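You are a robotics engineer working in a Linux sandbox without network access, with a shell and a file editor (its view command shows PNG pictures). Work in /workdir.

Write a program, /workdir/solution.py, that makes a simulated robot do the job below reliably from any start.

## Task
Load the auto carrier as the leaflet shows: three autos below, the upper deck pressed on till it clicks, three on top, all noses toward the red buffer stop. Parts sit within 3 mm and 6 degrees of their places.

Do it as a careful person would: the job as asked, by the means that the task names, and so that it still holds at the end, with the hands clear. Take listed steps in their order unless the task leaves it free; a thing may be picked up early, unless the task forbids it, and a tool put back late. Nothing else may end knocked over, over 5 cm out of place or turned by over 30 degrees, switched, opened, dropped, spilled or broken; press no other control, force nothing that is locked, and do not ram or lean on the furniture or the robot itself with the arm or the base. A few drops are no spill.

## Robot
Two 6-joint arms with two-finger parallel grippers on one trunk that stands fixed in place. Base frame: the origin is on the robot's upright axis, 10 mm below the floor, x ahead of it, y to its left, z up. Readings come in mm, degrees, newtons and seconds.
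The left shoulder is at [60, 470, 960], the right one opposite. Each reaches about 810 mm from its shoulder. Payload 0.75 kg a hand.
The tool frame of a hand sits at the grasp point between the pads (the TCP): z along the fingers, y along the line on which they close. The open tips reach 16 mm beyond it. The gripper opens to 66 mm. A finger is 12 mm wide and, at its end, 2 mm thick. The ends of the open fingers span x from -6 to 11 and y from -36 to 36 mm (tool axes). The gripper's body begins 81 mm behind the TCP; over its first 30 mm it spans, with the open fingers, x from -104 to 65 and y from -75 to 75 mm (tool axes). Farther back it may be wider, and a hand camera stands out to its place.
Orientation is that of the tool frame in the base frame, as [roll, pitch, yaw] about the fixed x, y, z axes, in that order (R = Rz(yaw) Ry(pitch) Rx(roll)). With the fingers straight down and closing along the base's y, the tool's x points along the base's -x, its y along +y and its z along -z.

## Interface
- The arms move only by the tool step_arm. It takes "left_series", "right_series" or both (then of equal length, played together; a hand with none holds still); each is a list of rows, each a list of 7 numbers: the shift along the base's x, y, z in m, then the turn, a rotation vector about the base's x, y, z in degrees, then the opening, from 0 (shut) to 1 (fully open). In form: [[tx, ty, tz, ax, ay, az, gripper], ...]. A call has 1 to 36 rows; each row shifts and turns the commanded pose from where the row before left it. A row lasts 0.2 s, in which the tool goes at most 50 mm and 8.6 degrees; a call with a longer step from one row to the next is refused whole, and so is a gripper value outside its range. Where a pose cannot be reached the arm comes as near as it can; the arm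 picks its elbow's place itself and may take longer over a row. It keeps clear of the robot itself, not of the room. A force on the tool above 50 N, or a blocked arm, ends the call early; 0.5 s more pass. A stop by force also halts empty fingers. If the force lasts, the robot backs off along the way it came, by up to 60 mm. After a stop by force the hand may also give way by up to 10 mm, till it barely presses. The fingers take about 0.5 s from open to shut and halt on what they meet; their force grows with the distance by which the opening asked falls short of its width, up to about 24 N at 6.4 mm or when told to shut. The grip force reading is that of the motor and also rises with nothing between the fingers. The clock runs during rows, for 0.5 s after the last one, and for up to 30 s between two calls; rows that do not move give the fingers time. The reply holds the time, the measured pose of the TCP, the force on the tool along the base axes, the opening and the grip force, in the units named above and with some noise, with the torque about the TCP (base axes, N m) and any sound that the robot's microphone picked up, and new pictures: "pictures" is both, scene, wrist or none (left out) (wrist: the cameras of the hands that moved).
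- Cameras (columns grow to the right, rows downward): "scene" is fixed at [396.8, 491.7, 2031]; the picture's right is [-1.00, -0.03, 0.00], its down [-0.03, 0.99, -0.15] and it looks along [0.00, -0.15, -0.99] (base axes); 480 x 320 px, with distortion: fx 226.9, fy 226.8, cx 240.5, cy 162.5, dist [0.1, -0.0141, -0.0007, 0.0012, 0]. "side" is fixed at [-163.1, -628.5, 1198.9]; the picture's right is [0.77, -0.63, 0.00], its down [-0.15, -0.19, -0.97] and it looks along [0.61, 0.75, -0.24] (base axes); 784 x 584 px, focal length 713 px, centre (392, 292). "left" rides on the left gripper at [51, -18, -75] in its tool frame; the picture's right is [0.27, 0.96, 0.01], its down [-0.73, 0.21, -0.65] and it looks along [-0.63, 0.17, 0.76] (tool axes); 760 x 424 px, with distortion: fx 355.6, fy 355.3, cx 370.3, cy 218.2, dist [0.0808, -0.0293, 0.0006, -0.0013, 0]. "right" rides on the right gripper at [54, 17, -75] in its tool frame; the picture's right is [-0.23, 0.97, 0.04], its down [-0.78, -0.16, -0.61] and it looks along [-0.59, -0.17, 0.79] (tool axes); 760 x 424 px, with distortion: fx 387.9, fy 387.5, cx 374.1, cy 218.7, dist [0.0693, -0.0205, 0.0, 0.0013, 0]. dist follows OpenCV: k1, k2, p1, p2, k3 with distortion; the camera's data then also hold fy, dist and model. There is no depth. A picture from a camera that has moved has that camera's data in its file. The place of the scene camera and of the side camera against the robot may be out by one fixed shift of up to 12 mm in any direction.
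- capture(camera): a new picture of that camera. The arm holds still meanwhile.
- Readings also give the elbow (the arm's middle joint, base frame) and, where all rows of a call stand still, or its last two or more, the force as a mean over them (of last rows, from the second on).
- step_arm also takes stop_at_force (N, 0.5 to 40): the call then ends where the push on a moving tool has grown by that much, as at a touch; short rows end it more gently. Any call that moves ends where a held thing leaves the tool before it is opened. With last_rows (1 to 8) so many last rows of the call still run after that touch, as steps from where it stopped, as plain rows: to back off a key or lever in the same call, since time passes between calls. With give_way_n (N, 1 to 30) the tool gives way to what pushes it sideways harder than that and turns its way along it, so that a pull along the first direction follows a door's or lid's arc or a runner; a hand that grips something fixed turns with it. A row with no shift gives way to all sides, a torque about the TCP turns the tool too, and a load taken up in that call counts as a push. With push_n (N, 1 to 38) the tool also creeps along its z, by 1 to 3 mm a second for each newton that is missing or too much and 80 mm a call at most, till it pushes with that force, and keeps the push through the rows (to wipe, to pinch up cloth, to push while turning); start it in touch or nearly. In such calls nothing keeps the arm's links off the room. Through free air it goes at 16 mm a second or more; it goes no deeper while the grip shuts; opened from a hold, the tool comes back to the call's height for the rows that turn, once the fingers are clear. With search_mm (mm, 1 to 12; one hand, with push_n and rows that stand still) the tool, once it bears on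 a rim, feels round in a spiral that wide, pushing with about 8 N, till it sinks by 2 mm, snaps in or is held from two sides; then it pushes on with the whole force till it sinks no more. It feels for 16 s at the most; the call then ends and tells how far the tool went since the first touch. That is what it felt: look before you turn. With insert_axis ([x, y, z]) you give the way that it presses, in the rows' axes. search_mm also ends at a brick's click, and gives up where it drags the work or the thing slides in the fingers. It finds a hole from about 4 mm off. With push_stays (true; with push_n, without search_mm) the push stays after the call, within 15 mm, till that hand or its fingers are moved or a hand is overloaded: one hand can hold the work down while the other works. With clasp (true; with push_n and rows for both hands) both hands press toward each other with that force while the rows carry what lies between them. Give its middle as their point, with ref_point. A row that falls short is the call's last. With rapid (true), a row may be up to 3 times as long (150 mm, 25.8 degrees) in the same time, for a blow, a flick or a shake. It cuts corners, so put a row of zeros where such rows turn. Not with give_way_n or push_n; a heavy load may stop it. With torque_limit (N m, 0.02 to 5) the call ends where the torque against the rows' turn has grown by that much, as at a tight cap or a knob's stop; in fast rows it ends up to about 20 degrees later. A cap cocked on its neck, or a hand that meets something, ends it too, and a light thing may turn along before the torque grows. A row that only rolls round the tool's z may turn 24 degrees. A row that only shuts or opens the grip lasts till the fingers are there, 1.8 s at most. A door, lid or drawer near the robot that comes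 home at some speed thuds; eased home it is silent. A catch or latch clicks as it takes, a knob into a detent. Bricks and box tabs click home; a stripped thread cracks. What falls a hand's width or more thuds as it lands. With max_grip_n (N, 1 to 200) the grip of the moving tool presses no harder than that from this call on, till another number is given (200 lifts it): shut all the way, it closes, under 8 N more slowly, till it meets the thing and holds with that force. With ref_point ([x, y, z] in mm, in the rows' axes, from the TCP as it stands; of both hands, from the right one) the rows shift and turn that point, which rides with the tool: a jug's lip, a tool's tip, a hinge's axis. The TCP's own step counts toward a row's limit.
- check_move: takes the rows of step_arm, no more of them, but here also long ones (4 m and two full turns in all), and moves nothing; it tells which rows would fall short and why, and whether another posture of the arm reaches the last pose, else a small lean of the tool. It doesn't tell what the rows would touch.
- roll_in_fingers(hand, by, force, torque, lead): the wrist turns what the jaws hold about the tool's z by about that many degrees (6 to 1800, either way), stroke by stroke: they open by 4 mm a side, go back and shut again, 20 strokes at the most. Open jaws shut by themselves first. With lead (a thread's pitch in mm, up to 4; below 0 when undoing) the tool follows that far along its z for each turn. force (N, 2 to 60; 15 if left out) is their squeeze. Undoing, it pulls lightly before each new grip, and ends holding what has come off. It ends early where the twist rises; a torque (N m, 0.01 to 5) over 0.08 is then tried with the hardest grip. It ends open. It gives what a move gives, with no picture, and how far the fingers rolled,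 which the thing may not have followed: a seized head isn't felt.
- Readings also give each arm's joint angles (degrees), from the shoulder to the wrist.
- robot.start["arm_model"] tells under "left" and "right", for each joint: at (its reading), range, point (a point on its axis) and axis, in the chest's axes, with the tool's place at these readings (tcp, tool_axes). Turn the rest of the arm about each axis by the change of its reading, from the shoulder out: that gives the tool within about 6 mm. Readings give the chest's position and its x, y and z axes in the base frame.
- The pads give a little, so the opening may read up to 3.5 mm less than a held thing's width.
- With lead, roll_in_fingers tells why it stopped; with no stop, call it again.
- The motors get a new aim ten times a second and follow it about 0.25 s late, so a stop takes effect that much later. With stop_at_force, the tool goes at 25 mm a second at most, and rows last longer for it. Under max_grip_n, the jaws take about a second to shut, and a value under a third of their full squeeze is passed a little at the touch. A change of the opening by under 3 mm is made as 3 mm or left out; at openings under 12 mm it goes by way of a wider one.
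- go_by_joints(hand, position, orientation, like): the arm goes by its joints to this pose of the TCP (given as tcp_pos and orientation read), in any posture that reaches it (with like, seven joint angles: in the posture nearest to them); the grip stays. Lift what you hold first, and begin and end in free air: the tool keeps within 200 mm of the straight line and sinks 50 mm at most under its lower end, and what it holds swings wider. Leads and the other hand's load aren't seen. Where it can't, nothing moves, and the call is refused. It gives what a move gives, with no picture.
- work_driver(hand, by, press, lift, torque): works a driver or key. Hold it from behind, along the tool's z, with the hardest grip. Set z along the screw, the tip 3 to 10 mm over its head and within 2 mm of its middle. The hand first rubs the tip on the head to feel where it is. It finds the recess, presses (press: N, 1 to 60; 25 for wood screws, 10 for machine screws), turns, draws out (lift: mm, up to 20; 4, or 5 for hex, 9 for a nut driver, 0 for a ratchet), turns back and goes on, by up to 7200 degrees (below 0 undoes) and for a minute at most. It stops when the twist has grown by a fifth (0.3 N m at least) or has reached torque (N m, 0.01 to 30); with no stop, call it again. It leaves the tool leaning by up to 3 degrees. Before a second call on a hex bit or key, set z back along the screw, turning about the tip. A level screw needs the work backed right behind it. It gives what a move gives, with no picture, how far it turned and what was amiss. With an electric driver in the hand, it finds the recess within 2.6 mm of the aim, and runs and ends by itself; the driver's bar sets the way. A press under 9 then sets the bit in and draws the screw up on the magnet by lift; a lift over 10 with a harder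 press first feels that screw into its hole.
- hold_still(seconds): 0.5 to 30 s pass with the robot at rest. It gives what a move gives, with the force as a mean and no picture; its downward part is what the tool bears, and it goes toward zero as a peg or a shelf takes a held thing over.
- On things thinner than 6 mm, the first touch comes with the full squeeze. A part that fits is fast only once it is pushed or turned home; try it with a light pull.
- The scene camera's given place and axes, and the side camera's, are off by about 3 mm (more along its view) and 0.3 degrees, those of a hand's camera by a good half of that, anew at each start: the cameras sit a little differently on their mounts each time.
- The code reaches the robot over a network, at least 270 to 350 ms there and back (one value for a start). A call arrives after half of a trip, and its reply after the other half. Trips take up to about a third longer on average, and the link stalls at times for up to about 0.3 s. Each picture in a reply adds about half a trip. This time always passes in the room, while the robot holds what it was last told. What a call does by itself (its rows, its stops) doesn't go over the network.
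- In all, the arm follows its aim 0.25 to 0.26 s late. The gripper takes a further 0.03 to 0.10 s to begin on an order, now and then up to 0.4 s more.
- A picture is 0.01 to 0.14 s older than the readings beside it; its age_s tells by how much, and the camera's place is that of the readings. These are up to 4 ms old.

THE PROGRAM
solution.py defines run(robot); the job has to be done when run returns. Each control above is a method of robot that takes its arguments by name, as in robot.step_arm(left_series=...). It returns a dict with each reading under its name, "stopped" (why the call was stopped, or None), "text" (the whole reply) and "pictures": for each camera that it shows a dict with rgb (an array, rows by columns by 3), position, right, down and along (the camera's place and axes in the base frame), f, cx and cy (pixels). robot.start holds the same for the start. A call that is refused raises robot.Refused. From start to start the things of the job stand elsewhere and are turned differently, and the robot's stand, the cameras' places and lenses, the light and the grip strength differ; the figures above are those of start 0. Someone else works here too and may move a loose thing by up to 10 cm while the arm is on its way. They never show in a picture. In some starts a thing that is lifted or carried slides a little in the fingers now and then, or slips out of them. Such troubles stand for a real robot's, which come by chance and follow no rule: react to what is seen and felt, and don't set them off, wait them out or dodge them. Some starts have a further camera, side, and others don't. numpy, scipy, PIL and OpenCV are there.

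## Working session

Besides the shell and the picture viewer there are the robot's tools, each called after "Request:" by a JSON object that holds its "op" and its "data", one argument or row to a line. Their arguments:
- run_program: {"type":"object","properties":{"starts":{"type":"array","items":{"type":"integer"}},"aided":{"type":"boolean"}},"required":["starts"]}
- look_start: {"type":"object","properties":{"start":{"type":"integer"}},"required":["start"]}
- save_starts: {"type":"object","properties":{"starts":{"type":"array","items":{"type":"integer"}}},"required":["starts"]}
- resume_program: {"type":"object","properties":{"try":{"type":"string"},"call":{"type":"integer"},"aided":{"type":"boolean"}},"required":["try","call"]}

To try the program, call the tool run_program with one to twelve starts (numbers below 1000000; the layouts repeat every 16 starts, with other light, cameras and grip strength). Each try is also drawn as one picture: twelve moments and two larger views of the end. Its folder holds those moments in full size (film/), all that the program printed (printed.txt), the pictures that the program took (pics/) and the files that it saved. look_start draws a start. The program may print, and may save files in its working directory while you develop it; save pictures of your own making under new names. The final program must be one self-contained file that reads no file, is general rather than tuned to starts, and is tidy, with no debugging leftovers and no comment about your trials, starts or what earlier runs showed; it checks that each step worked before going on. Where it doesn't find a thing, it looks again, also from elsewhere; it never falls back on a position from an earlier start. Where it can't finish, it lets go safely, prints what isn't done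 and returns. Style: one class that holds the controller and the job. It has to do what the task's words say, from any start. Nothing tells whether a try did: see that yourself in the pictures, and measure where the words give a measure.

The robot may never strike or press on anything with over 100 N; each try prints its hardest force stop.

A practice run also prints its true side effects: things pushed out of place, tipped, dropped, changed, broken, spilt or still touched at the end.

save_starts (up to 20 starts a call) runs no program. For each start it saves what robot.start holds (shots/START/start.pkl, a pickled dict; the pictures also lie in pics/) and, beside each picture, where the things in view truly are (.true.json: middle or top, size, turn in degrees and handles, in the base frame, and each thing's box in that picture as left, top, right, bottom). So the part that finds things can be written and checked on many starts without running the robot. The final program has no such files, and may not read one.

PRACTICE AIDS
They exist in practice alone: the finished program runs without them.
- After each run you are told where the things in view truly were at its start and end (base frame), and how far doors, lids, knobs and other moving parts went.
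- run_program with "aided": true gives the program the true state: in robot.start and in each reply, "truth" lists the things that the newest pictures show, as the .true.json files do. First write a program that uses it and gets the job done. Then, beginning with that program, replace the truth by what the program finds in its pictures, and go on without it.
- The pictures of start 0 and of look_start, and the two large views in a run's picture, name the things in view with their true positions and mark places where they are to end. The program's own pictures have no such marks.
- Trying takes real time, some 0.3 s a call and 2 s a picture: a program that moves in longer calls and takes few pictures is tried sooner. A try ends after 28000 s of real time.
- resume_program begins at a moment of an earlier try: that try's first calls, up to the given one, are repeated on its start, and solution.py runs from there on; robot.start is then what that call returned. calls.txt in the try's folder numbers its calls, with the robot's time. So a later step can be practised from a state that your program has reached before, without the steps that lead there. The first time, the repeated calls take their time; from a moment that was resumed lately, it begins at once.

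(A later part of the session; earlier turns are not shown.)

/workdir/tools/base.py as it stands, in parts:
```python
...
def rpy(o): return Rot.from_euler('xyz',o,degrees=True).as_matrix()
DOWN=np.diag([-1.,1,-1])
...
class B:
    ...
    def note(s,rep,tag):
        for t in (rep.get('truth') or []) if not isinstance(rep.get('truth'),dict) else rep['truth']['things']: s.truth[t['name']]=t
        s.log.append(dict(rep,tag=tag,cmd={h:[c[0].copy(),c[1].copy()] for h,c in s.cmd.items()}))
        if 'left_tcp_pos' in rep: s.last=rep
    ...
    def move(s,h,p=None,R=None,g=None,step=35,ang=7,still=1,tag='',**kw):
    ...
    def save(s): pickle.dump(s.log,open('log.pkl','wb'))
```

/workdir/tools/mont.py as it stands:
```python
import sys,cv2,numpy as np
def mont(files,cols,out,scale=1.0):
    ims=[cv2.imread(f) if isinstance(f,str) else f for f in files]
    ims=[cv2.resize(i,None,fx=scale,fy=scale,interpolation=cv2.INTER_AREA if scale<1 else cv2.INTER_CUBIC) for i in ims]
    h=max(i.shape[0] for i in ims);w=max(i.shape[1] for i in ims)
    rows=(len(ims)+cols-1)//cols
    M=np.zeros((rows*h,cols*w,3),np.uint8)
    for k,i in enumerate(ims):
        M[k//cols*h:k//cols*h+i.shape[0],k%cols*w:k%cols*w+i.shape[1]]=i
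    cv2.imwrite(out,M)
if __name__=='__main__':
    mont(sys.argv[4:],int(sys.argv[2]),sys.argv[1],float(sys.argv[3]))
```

```bash
cd /workdir; ls -R runs/003_start0 | head -100; cut -c1-400 runs/003_start0/printed.txt; cat runs/003_start0/calls.txt | cut -c1-200 | head
```

```text
runs/003_start0:
calls.txt
film
film.png
log.pkl
pics
printed.txt
solution.py

runs/003_start0/film:
00_0s.png
01_6s.png
02_12s.png
03_18s.png
04_24s.png
05_29s.png
06_35s.png
07_41s.png
08_47s.png
09_53s.png
10_59s.png
11_62s.png

runs/003_start0/pics:
000_left.json
000_left.png
000_right.json
000_right.png
000_scene.json
000_scene.png
000_side.json
000_side.png
001_left.json
001_left.png
002_left.json
002_left.png
003_left.json
003_left.png
005_left.json
005_left.png
006_left.json
006_left.png
007_left.json
007_left.png
009_left.json
009_left.png
010_left.json
010_left.png
012_left.json
012_left.png
013_left.json
013_left.png
014_left.json
014_left.png
016_right.json
016_right.png
018_right.json
018_right.png
020_right.json
020_right.png
022_right.json
022_right.png
024_right.json
024_right.png
026_right.json
026_right.png
028_right.json
028_right.png
029_right.json
029_right.png
032_right.json
032_right.png
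033_right.json
033_right.png
038_right.json
038_right.png
039_right.json
039_right.png
[{'name': 'auto carrier', 'centre': [455.0, 221.0, 833.0], 'size': [322.0, 75.0, 42.0], 'yaw': -134.0, 'tilt': 1, 'foot_top_z': [810.0, 856.0]}, {'name': 'red model coupe', 'centre': [410.0, -77.0, 824.0], 'size': [63.0, 23.0, 18.0], 'yaw': -50.0, 'tilt': 0, 'foot_top_z': [815.0, 833.0]}, {'name': 'teal model wagon', 'centre': [473.0, -16.0, 824.0], 'size': [63.0, 23.0, 18.0], 'yaw': -115.0, 'tilt
1 car left t 2.4 cmd [364.7 127.5 983. ] err [-1.7  3.  -0.3] [ 1.  -0.3 -0.5] F [-8.0, 9.3, -1.1] w 65.9 None
time_s: 2.4
left_tcp_pos: [363.0, 130.5, 982.7]
left_orientation: [179.5, 0.9, -134.5]
left_ft_force: [-8.0, 9.3, -1.1]
left_wrist_torque: [0.14, 0.05, -0.14]
left_gripper_width: 65.9
left_finger_force: 0.0
left_joint angles: [48.6, 20.2, 0.0, 77.2, -0.8, 83.1, 94.2]
left_elbow: [165.1, 350.0, 1220.9]
right_tcp_pos: [280.9, -64.3, 1053.0]
right_orientation: [-179.0, -0.6, -179.5]
right_ft_force: [1.1, 3.5, 3.3]
right_wrist_torque: [-0.1, 0.09, 0.03]
right_gripper_width: 65.9
right_finger_force: 0.0
right_joint angles: [61.4, 22.2, 0.0, 60.6, 0.1, 98.4, 60.9]
right_elbow: [141.2, -321.9, 1215.0]
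left joints allow a turn about the tool's z of: [270.0, -80.0]
chest position: [-0.1, 0.1, 960.1]
chest axes: [[1.0, 0.0, 0.0], [0.0, 1.0, 0.0], [0.0, 0.0, 1.0]]
2 car left t 4.0 cmd [385.5 149.1 923. ] err [-0.9  0.1  5.2] [ 0.3 -0.8  0.2] F [1.2, -1.2, 3.3] w 65.9 None
3 car left t 5.8 cmd [385.5 149.1 883. ] err [-1.   0.6  5.5] [ 0.3 -0.8  0.1] F [0.4, -0.4, 3.7] w 65.9 None
4 car left t 7.7 cmd [441.1 206.6 883. ] err [-3.6  3.1 -1.9] [ 0.6 -0.2  0.3] F [-9.3, 5.9, 0.1] w 65.9 None
5 car left t 9.5 cmd [496.7 264.2 883. ] err [-4.6  4.  -2.2] [0.4 0.  0.3] F [-10.2, 5.2, -0.9] w 65.9 None
6 car left t 11.8 cmd [496.7 264.2 883. ] err [-4.3  3.8 -2.5] [0.6 0.2 0.1] F [-10.2, 4.1, -0.6] w 21.6 None
7 car left t 13.9 cmd [496.7 264.2 883. ] err [-3.2  4.  -2.5] [ 0.5 -0.2  0.1] F [-2.1, 1.4, 1.9] w 0.0 None
8 car left t 17.8 cmd [455. 221. 953.] err [ -2.4   5.3 -13. ] [0.4 2.5 0.8] F [0.3, 0.6, -4.7] w 65.9 None
9 car left t 19.8 cmd [482.  292.2 878. ] err [0.1 2.2 1.3] [-0.7  0.7  0.1] F [1.2, -0.5, 3.0] w 65.9 None
10 car left t 21.9 cmd [384.8 191.5 878. ] err [-2.8  5.2 -7.9] [ 0.1  1.4 -0.4] F [9.0, -6.8, -2.0] w 65.9 None
11 car left t 24.1 cmd [ 395.  221. 1033.] err [-4.3  0.6 -1.9] [-0.3  0.8  0.5] F [-12.8, 8.2, -5.0] w 65.9 None
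12 red model coupe right t 29.2 cmd [410. -77. 924.] err [-4.  -1.8 -1.1] [-1.2  2.2  0. ] F [-11.3, -11.1, -2.1] w 65.9 None
13 red model coupe right t 30.9 cmd [410. -77. 874.] err [-2.9 -1.1  5.4] [-0.8  1.8  0.1] F [0.8, 2.0, 4.0] w 65.9 None
14 red model coupe right t 32.6 cmd [410. -77. 924.] err [ -5.   -3.6 -14.9] [-2.3  3.3  0.2] F [0.7, 1.7, -5.8] w 65.9 None
15 teal model wagon right t 35.0 cmd [473. -16. 924.] err [-27.5 -23.7  -1.5] [ 0.2  2.1 25.1] F [-4.8, -4.4, 0.7] w 65.9 None
16 teal model wagon right t 36.6 cmd [473. -16. 874.] err [-26.6 -24.1 -14.5] [-0.5  3.1 24.7] F [16.5, 18.6, -0.8] w 65.9 None
17 teal model wagon right t 38.3 cmd [473. -16. 924.] err [-26.  -23.9  -4.4] [ 0.1  2.2 25. ] F [-4.1, -4.5, 1.1] w 65.9 None
18 yellow model pickup right t 40.6 cmd [ 403. -151.  924.] err [-25.6 -22.7  -2.9] [-0.1  2.8 24.1] F [7.6, 9.5, -0.3] w 65.9 None
19 yellow model pickup right t 42.2 cmd [ 403. -151.  874.] err [-26.9 -24.2   4.8] [ 0.5  1.7 24.1] F [1.3, 0.8, 3.8] w 65.9 None
20 yellow model pickup right t 43.9 cmd [ 403. -151.  924.] err [-29.9 -26.6  -8.2] [-0.4  3.4 24.3] F [-0.2, 0.0, -4.7] w 65.9 None
21 blue model van right t 45.4 cmd [ 441. -182.  924.] err [-30.  -26.2   1.2] [ 0.4  2.3 24.8] F [-8.9, -5.2, -0.9] w 65.9 None
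22 blue model van right t 47.1 cmd [ 441. -182.  874.] err [-27.2 -24.5   6.3] [ 0.6  1.6 24.6] F [1.5, 2.6, 3.6] w 65.9 None
23 blue model van right t 48.9 cmd [ 441. -182.  924.] err [-30.1 -27.1  -8. ] [-0.   3.5 24.7] F [-0.1, -0.3, -5.4] w 65.9 None
24 upper deck right t 51.1 cmd [ 544. -156.  930.] err [-28.7 -26.1   0. ] [-0.4  2.8 24.1] F [-15.8, -9.3, -2.8] w 65.9 None
25 upper deck right t 52.8 cmd [ 544. -156.  880.] err [-26.3 -24.5   3.2] [-0.2  2.2 24.1] F [2.1, 2.1, 3.1] w 65.9 None
26 upper deck right t 54.6 cmd [ 544. -156.  930.] err [-28.3 -25.9 -12.2] [-0.8  3.9 24.1] F [-3.6, -2.1, -4.5] w 65.9 None
27 upper deck right t 58.7 cmd [ 484. -206.  930.] err [-26.3 -21.7  -5.8] [ 0.7  1.4 24.8] F [10.1, 6.5, -1.1] w 65.9 None
28 upper deck right t 60.3 cmd [ 484. -206.  880.] err [-26.7 -22.1   5.6] [ 1.1  0.2 24.7] F [1.0, 0.9, 3.7] w 65.9 None
taken dict_keys(['stopped', 'text', 'taken', 'truth', 'pictures'])
{'stopped': None, 'text': 'right hand would fall short: row 1 (row 1: joint 2 at its end (1 is at the shoulder); short by 10.0 mm and 0.0 degrees; no clear posture reaches the last pose from here; it does with the tool turned by [8.0, -12.0, 0.0] degrees about the base axes)', 'right hand would fall short': 'row 1 (row 1: joint 2 at its end (1 is at the shoulder); short by 10.0 mm and 0.0 degrees;
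1 2.4 s step_arm
2 4.0 s step_arm
3 5.8 s step_arm
4 7.7 s step_arm
5 9.5 s step_arm
6 11.8 s step_arm
7 13.9 s step_arm
8 17.8 s step_arm
9 19.8 s step_arm
10 21.9 s step_arm
```

```bash
cd /workdir
python3 tools/mont.py view/a.png 2 1.2 runs/003_start0/pics/00{1,2,3,5,6,7}_left.png;  python3 tools/mont.py view/b.png 2 1.2 runs/003_start0/pics/0{09,10,12,13,14}_left.png; python3 tools/mont.py view/c.png 2 1.2 runs/003_start0/pics/0{18,22,26,29,33,39}_right.png; tail -1 runs/003_start0/printed.txt | cut -c1-900
```

```text
{'stopped': None, 'text': 'right hand would fall short: row 1 (row 1: joint 2 at its end (1 is at the shoulder); short by 10.0 mm and 0.0 degrees; no clear posture reaches the last pose from here; it does with the tool turned by [8.0, -12.0, 0.0] degrees about the base axes)', 'right hand would fall short': 'row 1 (row 1: joint 2 at its end (1 is at the shoulder); short by 10.0 mm and 0.0 degrees; no clear posture reaches the last pose from here; it does with the tool turned by [8.0, -12.0, 0.0] degrees about the base axes)', 'truth': [{'name': 'auto carrier', 'centre': [455.0, 221.0, 833.0], 'size': [322.0, 75.0, 42.0], 'yaw': -134.0, 'tilt': 1, 'foot_top_z': [810.0, 856.0]}, {'name': 'red model coupe', 'centre': [410.0, -77.0, 824.0], 'size': [63.0, 23.0, 18.0], 'yaw': -50.0, 'tilt': 0, 'foot_top_z': [815.0, 833.0]}, {'name': 'teal model wagon', 'centre': [473.0, -16.0, 824.0], 'size':
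```

View /workdir/view/a.png

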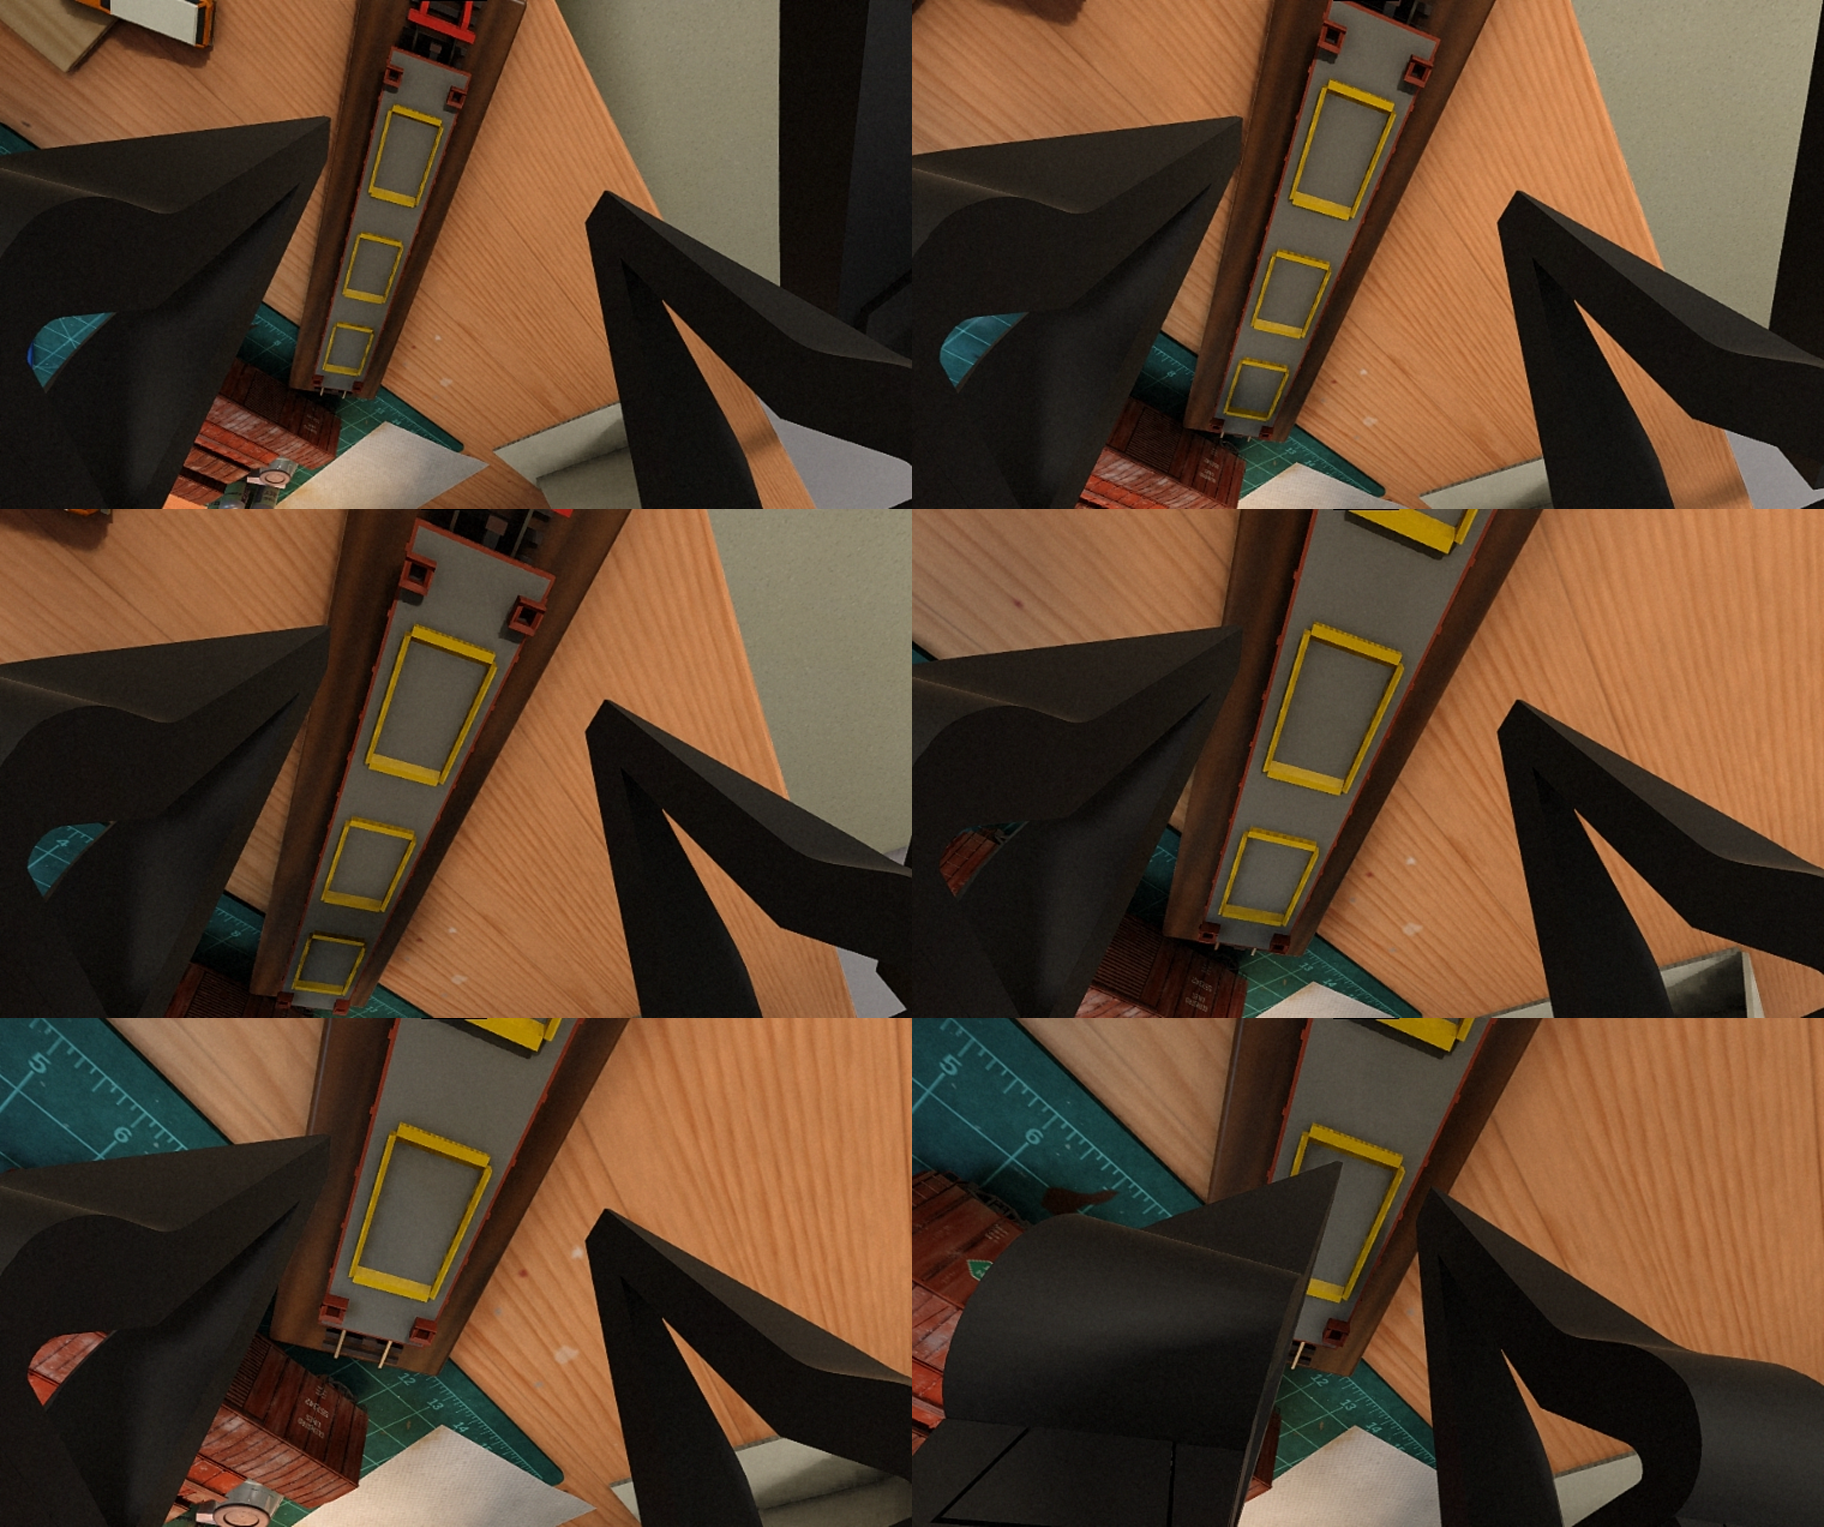

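View /workdir/view/b.png

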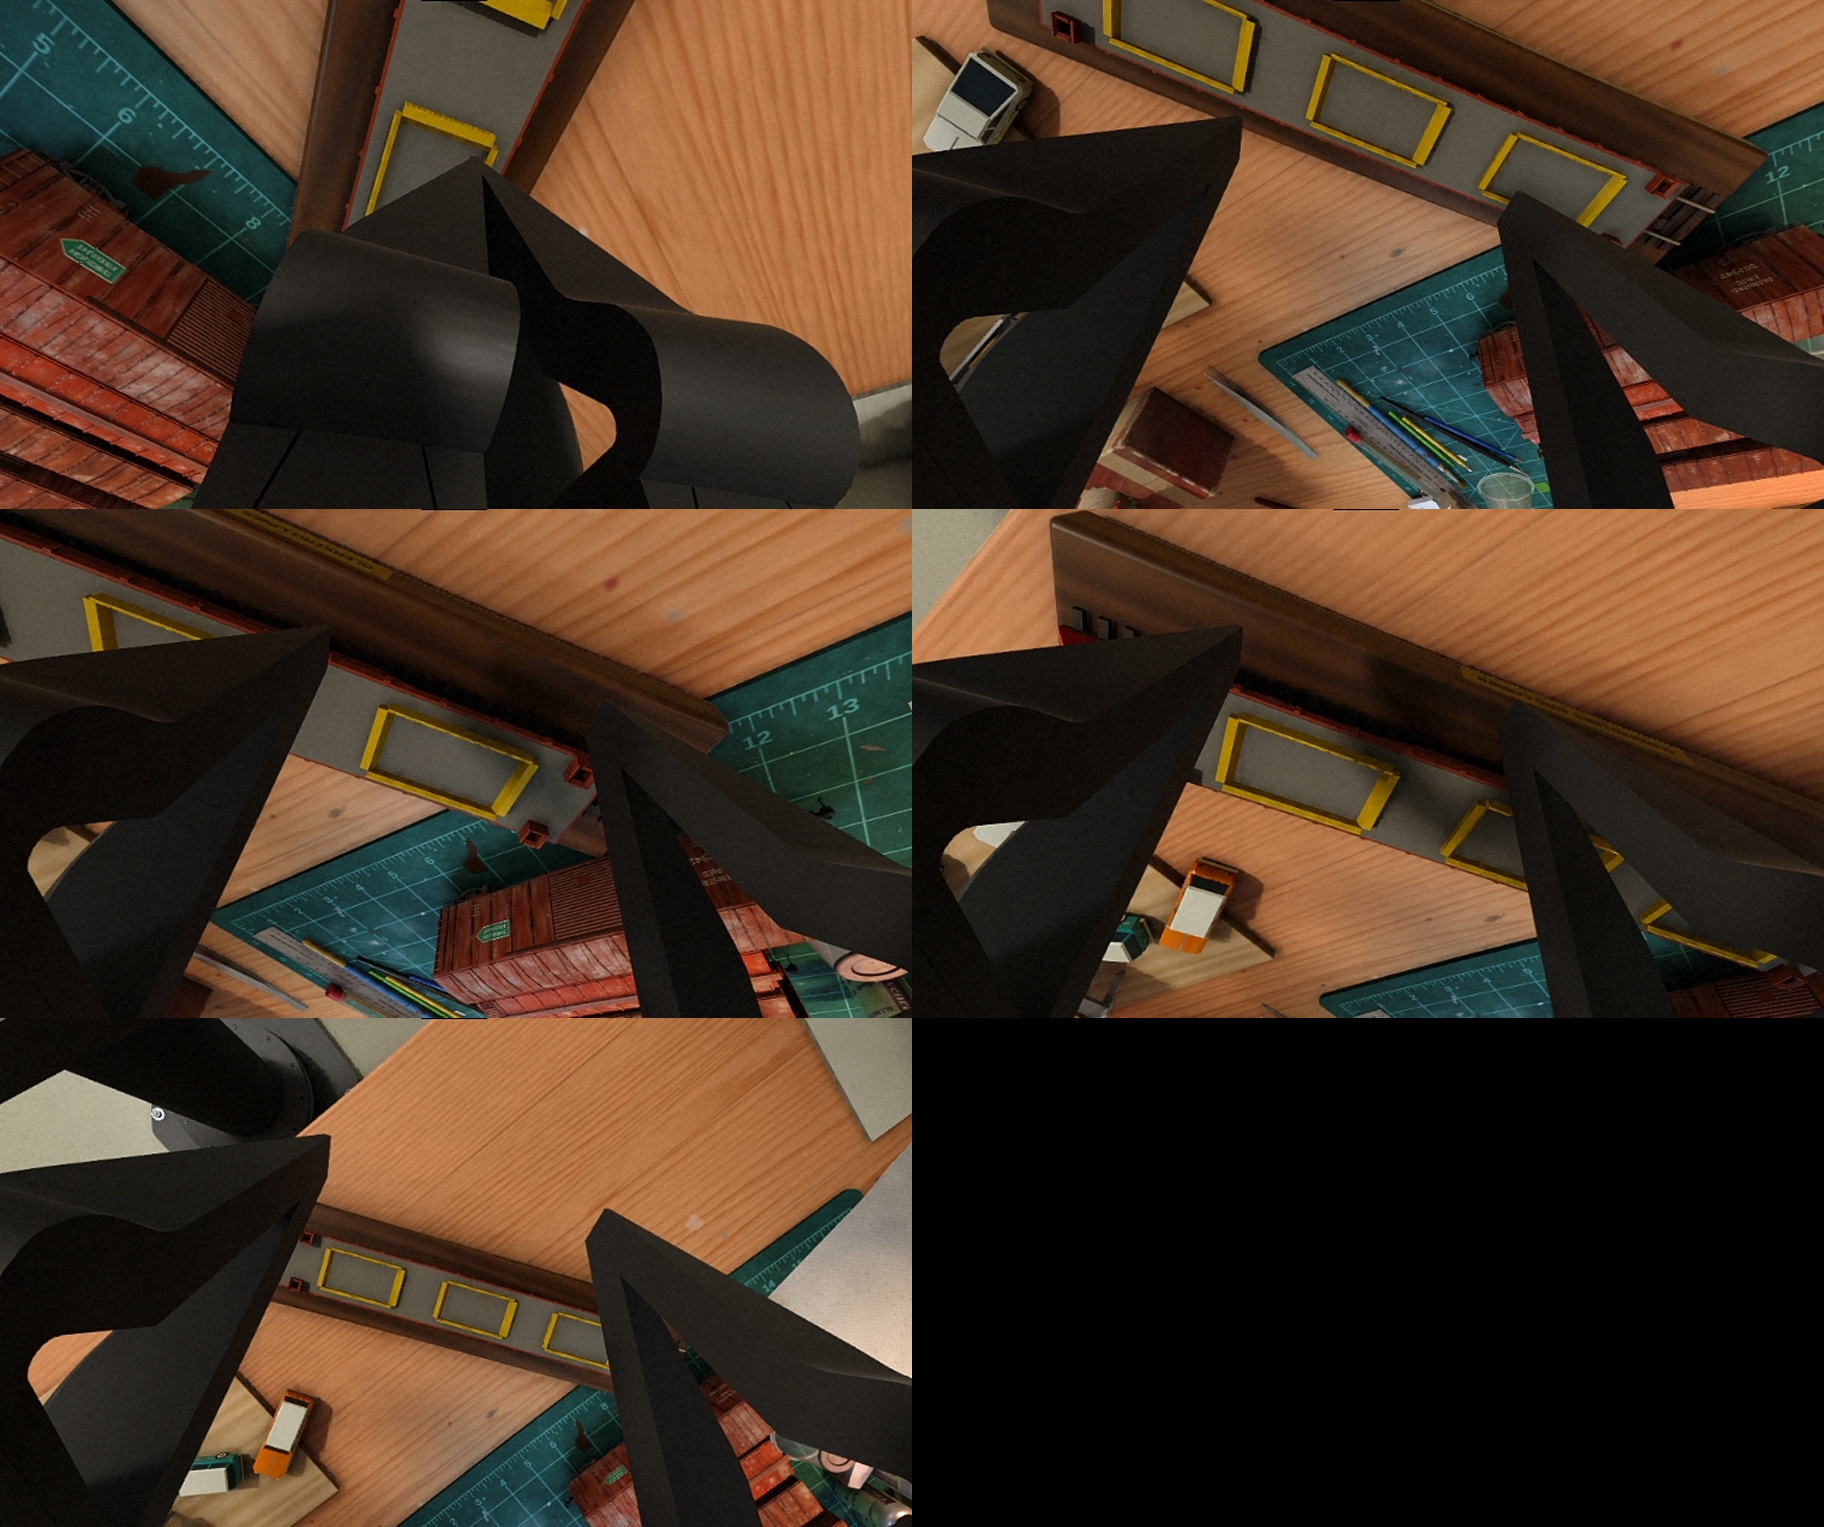

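View /workdir/view/c.png

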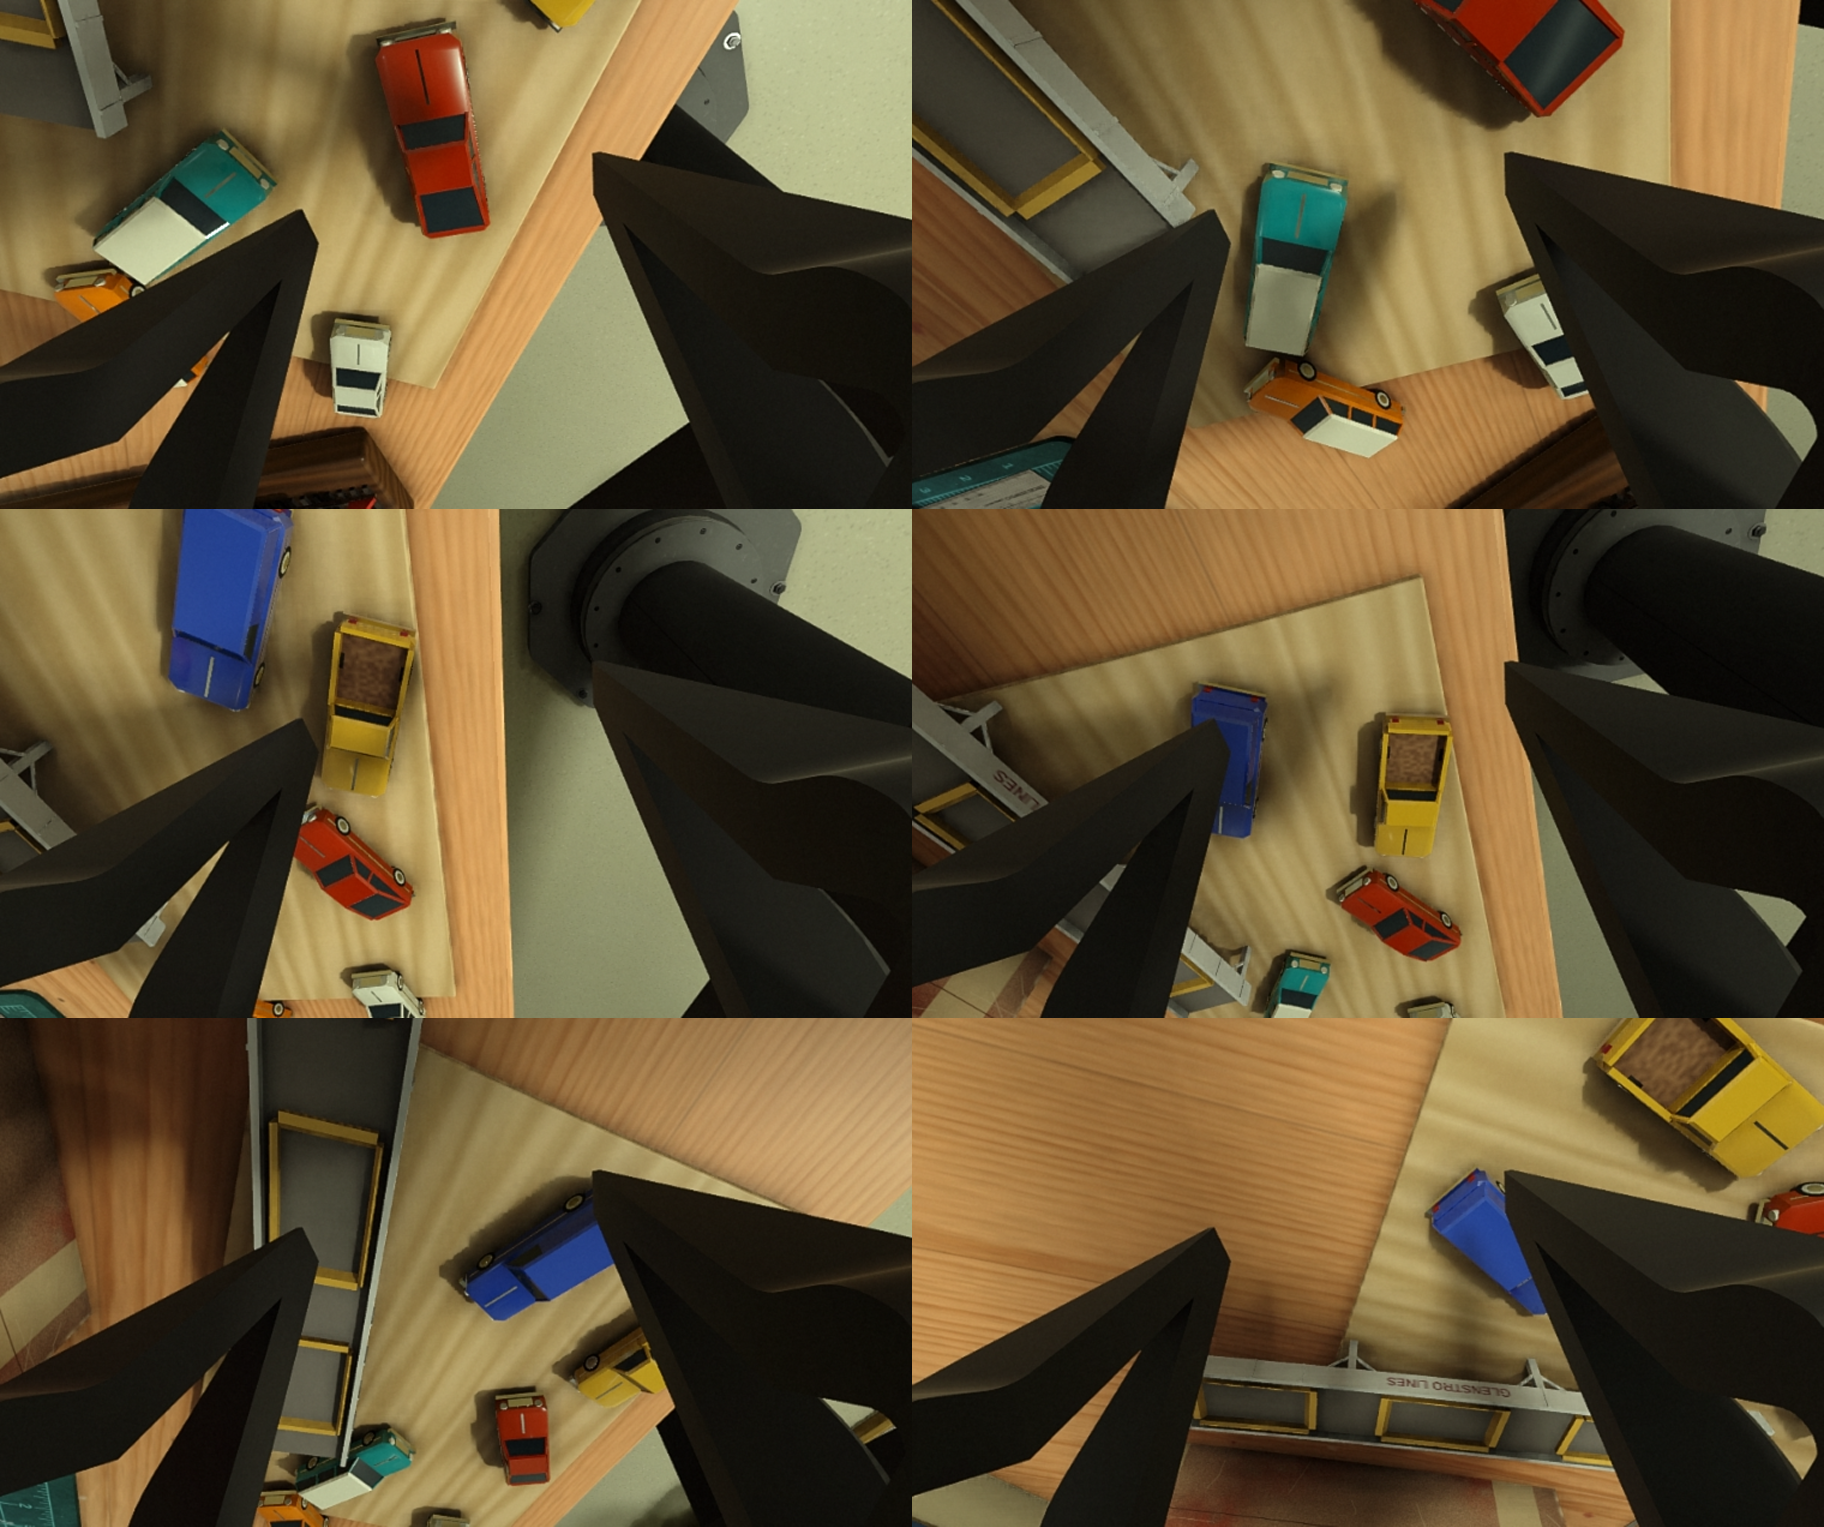

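```bash
cd /workdir; cat >> tools/base.py <<'E'
class Kin:
    def __init__(s,m,chest):
        k=[0,1,3,4,5,6]
        s.at=np.array(m['at'])[k]; s.rng=np.array(m['range'])[k]
        s.pt=np.array(m['point'])[k]+chest; s.ax=np.array(m['axis'])[k]; s.ax/=np.linalg.norm(s.ax,axis=1)[:,None]
        s.p0=np.array(m['tcp'])+chest; s.R0=Rot.from_matrix(np.array(m['tool_axes']).T).as_matrix()
    def fk(s,q,jac=False):
        R=np.eye(3);t=np.zeros(3);A=[];P=[]
        Rs=Rot.from_rotvec(s.ax*np.radians(q-s.at)[:,None]).as_matrix()
        for i in range(6):
            A.append(R@s.ax[i]);P.append(R@s.pt[i]+t)
            t=t+R@(s.pt[i]-Rs[i]@s.pt[i]);R=R@Rs[i]
        p=R@s.p0+t;R=R@s.R0
        if jac:
            A=np.array(A);return p,R,np.vstack([np.radians(np.cross(A,p-np.array(P))).T,A.T])
        return p,R
    def ik(s,p,R,q):
        q=np.array(q,float)
        for _ in range(60):
            p1,R1,J=s.fk(q,True)
            e=np.r_[p-p1,Rot.from_matrix(R@R1.T).as_rotvec(degrees=True)]
            if np.abs(e).max()<1e-4: return q
            d=np.linalg.solve(J.T@J+1e-3*np.eye(6),J.T@e); q+=d*min(1,15/np.abs(d).max())
        return None
def qread(rep,h): return np.array(rep[h+'_joint angles'])[[0,1,3,4,5,6]]
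E
cat > /tmp/t.py <<'E'
import sys; sys.path.insert(0,'tools')
from base import *
np.set_printoptions(suppress=True,precision=2,linewidth=200)
L=pickle.load(open('runs/003_start0/log.pkl','rb'))
for h in('left','right'):
  K=Kin(L[0]['arm_model'][h],np.array([0,0,960.]))
  for r in (L[:12] if h=='left' else L[12:15]):
    q=qread(r,h);p,R=K.fk(q)
    qm=K.ik(np.array(r[h+'_tcp_pos']),rpy(r[h+'_orientation']),q); qc=K.ik(*r['cmd'][h],q)
    J=K.fk(q,True)[2]
    tau=np.degrees(J[:3].T)@r[h+'_ft_force']/1000+J[3:].T@r[h+'_wrist_torque']
    print(q,qm-q,qc-qm,tau)
    if h in r['pictures']:
        c=r['pictures'][h];Rt=rpy(r[h+'_orientation']);print('      ',Rt.T@(c['position']-r[h+'_tcp_pos']),Rot.from_matrix(Rt.T@np.c_[c['right'],c['down'],c['along']]).as_rotvec(degrees=True))
for s in range(16):
  r=pickle.load(open(f'shots/{s}/start.pkl','rb'))
  o=[]
  for h in('left','right'):
        c=r['pictures'][h];Rt=rpy(r[h+'_orientation']);o+=[Rt.T@(c['position']-r[h+'_tcp_pos']),Rt.T@c['along'],c['f'],c['rgb'].shape[:2]]
  print(s,*o)
E
python3 /tmp/t.py
cat tools/base.py > solution.py; cat >> solution.py <<'E'
def run(robot):
    b=B(robot)
    h='left'
    K=Kin(robot.start['arm_model'][h],np.array([0,0,960.]))
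    try:
        b.move(h,[450,220,930],DOWN)
        q=K.ik(*b.cmd[h],qread(b.last,h))
        for d in [3,0,0,0,-.25,-.25,-.25,-.25,-.25,-.25,-.25,-.25,-.25,-.25,-.25,-.25,0,0,.1,.1,.1,.1,.1,.1,.1,.1,.1,.1,.1,.1,.1,.1,.1,.1,.1,.1,.1,.1,-3,3,-3,3,-2,2,-1.5,1.5,-1,1,-.5,.5,0,0]:
            q=q+d
            b.move(h,*K.fk(q),still=0,tag=d)
        b.note(robot.hold_still(seconds=10),0)
        b.note(robot.hold_still(seconds=10),0)
    finally: b.save()
E
```

```text
[ 49.3   1.5  78.1   0.  101.6  49.1] [-0.01  0.04 -0.11 -0.02  0.04  0.04] [0. 0. 0. 0. 0. 0.] [ 0.2  -0.32  0.07  0.07  0.26 -0.01]
       [ 50.27 -18.23 -73.79] [-34.29 -26.4   71.13]
[48.6 20.2 77.2 -0.8 83.1 94.2] [ 0.02  0.02 -0.04 -0.02  0.08 -0.01] [-0.29  0.28 -0.5   0.87 -0.35  0.1 ] [ 0.04  0.36  3.39 -0.09  2.58 -0.14]
       [ 49.93 -18.29 -73.86] [-34.37 -26.42  71.05]
[45.  22.1 84.9 -0.8 72.6 91.4] [ 0.01  0.03 -0.05  0.01  0.05  0.  ] [-0.42  0.69 -0.07  0.85 -0.24 -0.87] [-0.11 -1.45 -1.33 -0.04 -0.24  0.11]
       [ 50.12 -18.12 -73.78] [-34.35 -26.38  71.06]
[45.  24.7 88.8 -0.8 66.1 91.3] [-0.03  0.   -0.04 -0.03  0.05  0.06] [-0.39  0.87 -0.3   0.88 -0.19 -0.84] [-0.08 -1.62 -1.1  -0.05 -0.01  0.08]
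       [ 50.09 -18.07 -73.98] [-34.33 -26.42  71.12]
[34.8 26.1 88.  -0.6 66.1 81.3] [ 0.06 -0.01 -0.01 -0.04  0.03  0.08] [-0.22  0.56 -1.34  0.7   0.58 -0.8 ] [0.05 0.72 3.41 0.08 2.09 0.14]
       [ 49.79 -18.06 -73.92] [-34.34 -26.37  71.14]
[25.2 29.4 82.5 -0.4 68.3 71.6] [-0.02  0.   -0.06  0.04  0.06 -0.02] [ 0.05  0.81 -1.84  0.41  0.84 -0.41] [-0.25  1.25  3.72 -0.12  2.19  0.06]
       [ 50.18 -18.06 -73.96] [-34.39 -26.45  71.1 ]
[25.2 29.6 82.2 -0.4 68.6 71.4] [ 0.02  0.01 -0.05 -0.03  0.04  0.04] [ 0.01  0.6  -1.54  0.48  0.57 -0.26] [0.15 1.05 3.47 0.22 2.08 0.14]
       [ 50.05 -18.05 -74.02] [-34.34 -26.39  71.05]
[25.2 29.6 82.2 -0.6 68.3 71.4] [-0.02 -0.05  0.04  0.07 -0.05  0.04] [ 0.05  0.65 -1.64  0.58  0.95 -0.26] [-0.18 -0.61  0.35  0.03  0.6  -0.  ]
       [ 50.07 -18.29 -74.  ] [-34.43 -26.46  71.13]
[ 31.4  24.4  78.8   0.9  79.1 -12. ] [ 0.02  0.03  0.06  0.06 -0.01  0.  ] [ 0.8  -1.23 -0.62 -0.96 -0.5   0.18] [-0.48  2.07  1.24 -0.1  -0.14  0.17]
       [ 49.89 -18.23 -73.9 ] [-34.31 -26.45  71.09]
[ 22.2  26.1  88.4   1.   65.9 -22.1] [-0.02 -0.01 -0.02  0.01  0.05 -0.07] [ 0.66  0.02  0.24 -1.02 -0.63  0.98] [-0.13 -1.39 -1.15  0.06 -0.17  0.13]
       [ 50.12 -18.44 -73.89] [-34.31 -26.39  71.08]
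[39.9 21.5 98.   0.9 61.8 -4.9] [ 0.03 -0.02  0.    0.02 -0.06 -0.04] [ 0.67 -0.48 -0.96 -0.92  0.27  1.51] [-0.12 -0.04 -3.27 -0.18 -2.12 -0.15]
       [ 50.13 -18.34 -74.17] [-34.25 -26.38  71.09]
[ 37.9  33.6  51.3  -2.6 125.5  -6.8] [ 0.05 -0.01  0.07 -0.05 -0.09  0.  ] [ 0.09  0.74 -1.78 -1.02  0.53 -0.57] [0.36 0.84 3.05 0.22 1.97 0.1 ]
       [ 49.96 -18.04 -73.95] [-34.27 -26.39  71.08]
[ 48.2  38.3  58.6   0.8  85.5 -82. ] [-0.02  0.02 -0.03  0.01  0.02  0.04] [ 0.13 -1.13  1.75 -0.85 -3.03  0.23] [0.48 1.55 4.2  0.24 3.01 0.09]
       [ 54.04  17.02 -76.5 ] [-24.84 -35.01  98.18]
[ 48.1  40.   64.1   0.8  77.7 -82.2] [ 0.04  0.03 -0.17  0.04  0.15 -0.  ] [ 0.17 -0.48  1.91 -0.88 -3.23  0.48] [ 0.24 -2.15 -1.59  0.23 -0.28  0.14]
       [ 54.24  17.12 -76.25] [-24.8  -35.06  98.24]
[ 48.1  39.6  58.9   0.8  85.4 -82.2] [ 0.03  0.02  0.05  0.01 -0.05 -0.02] [ 0.18 -2.43  1.37 -0.85 -2.86  0.49] [ 0.23  2.8   1.09  0.15 -0.55  0.08]
0 [ 50.27 -18.23 -73.79] [-0.63  0.17  0.76] 355.6 (424, 760) [ 54.38  16.94 -76.35] [-0.59 -0.17  0.79] 387.9 (424, 760)
1 [ 43.47 -12.72 -69.59] [-0.61  0.12  0.78] 376.3 (424, 760) [ 53.07  14.56 -72.47] [-0.62 -0.24  0.75] 360.9 (424, 760)
2 [ 50.11 -13.05 -73.99] [-0.63  0.11  0.77] 362.7 (424, 760) [ 49.13  11.64 -71.84] [-0.51 -0.13  0.85] 344.8 (424, 760)
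3 [ 53.94 -13.69 -71.15] [-0.53  0.19  0.83] 381.8 (424, 760) [ 44.16  14.19 -71.11] [-0.61 -0.16  0.77] 355.3 (424, 760)
4 [ 45.24 -12.77 -70.56] [-0.5   0.18  0.85] 372.0 (424, 760) [ 48.27  18.5  -74.48] [-0.52 -0.17  0.83] 382.4 (424, 760)
5 [ 54.69 -10.76 -73.01] [-0.53  0.15  0.83] 338.7 (424, 760) [ 50.15  18.18 -75.3 ] [-0.55 -0.17  0.82] 401.5 (424, 760)
6 [ 48.96  -7.83 -68.84] [-0.6   0.13  0.79] 337.7 (424, 760) [ 45.29  17.61 -74.02] [-0.59 -0.13  0.8 ] 327.3 (424, 760)
7 [ 54.73 -19.57 -74.23] [-0.53  0.2   0.82] 376.2 (424, 760) [ 52.5    8.98 -75.52] [-0.52 -0.12  0.84] 324.4 (424, 760)
8 [ 48.07 -14.18 -73.49] [-0.59  0.12  0.8 ] 344.3 (424, 760) [ 43.95  14.3  -69.9 ] [-0.6  -0.2   0.78] 414.6 (424, 760)
9 [ 53.3  -16.62 -73.94] [-0.57  0.13  0.81] 343.6 (424, 760) [ 56.4   15.77 -75.81] [-0.62 -0.13  0.77] 346.0 (424, 760)
10 [ 52.48  -8.49 -68.31] [-0.59  0.11  0.8 ] 343.7 (424, 760) [ 50.22  11.18 -76.19] [-0.51 -0.16  0.85] 354.1 (424, 760)
11 [ 47.97  -7.94 -71.47] [-0.61  0.18  0.77] 413.4 (424, 760) [ 57.04  10.14 -76.02] [-0.56 -0.09  0.82] 385.5 (424, 760)
12 [ 49.9  -17.65 -69.06] [-0.63  0.12  0.77] 370.0 (424, 760) [ 50.29   9.02 -74.74] [-0.53 -0.09  0.84] 384.3 (424, 760)
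13 [ 45.35 -16.52 -68.83] [-0.62  0.14  0.77] 369.9 (424, 760) [ 51.94  18.42 -75.16] [-0.54 -0.19  0.82] 382.8 (424, 760)
14 [ 46.92  -9.81 -74.42] [-0.54  0.09  0.83] 357.7 (424, 760) [ 49.05  13.67 -71.82] [-0.54 -0.16  0.83] 379.6 (424, 760)
15 [ 53.85 -16.66 -74.38] [-0.55  0.17  0.82] 347.1 (424, 760) [ 51.59  10.56 -73.21] [-0.54 -0.21  0.82] 369.4 (424, 760)
```

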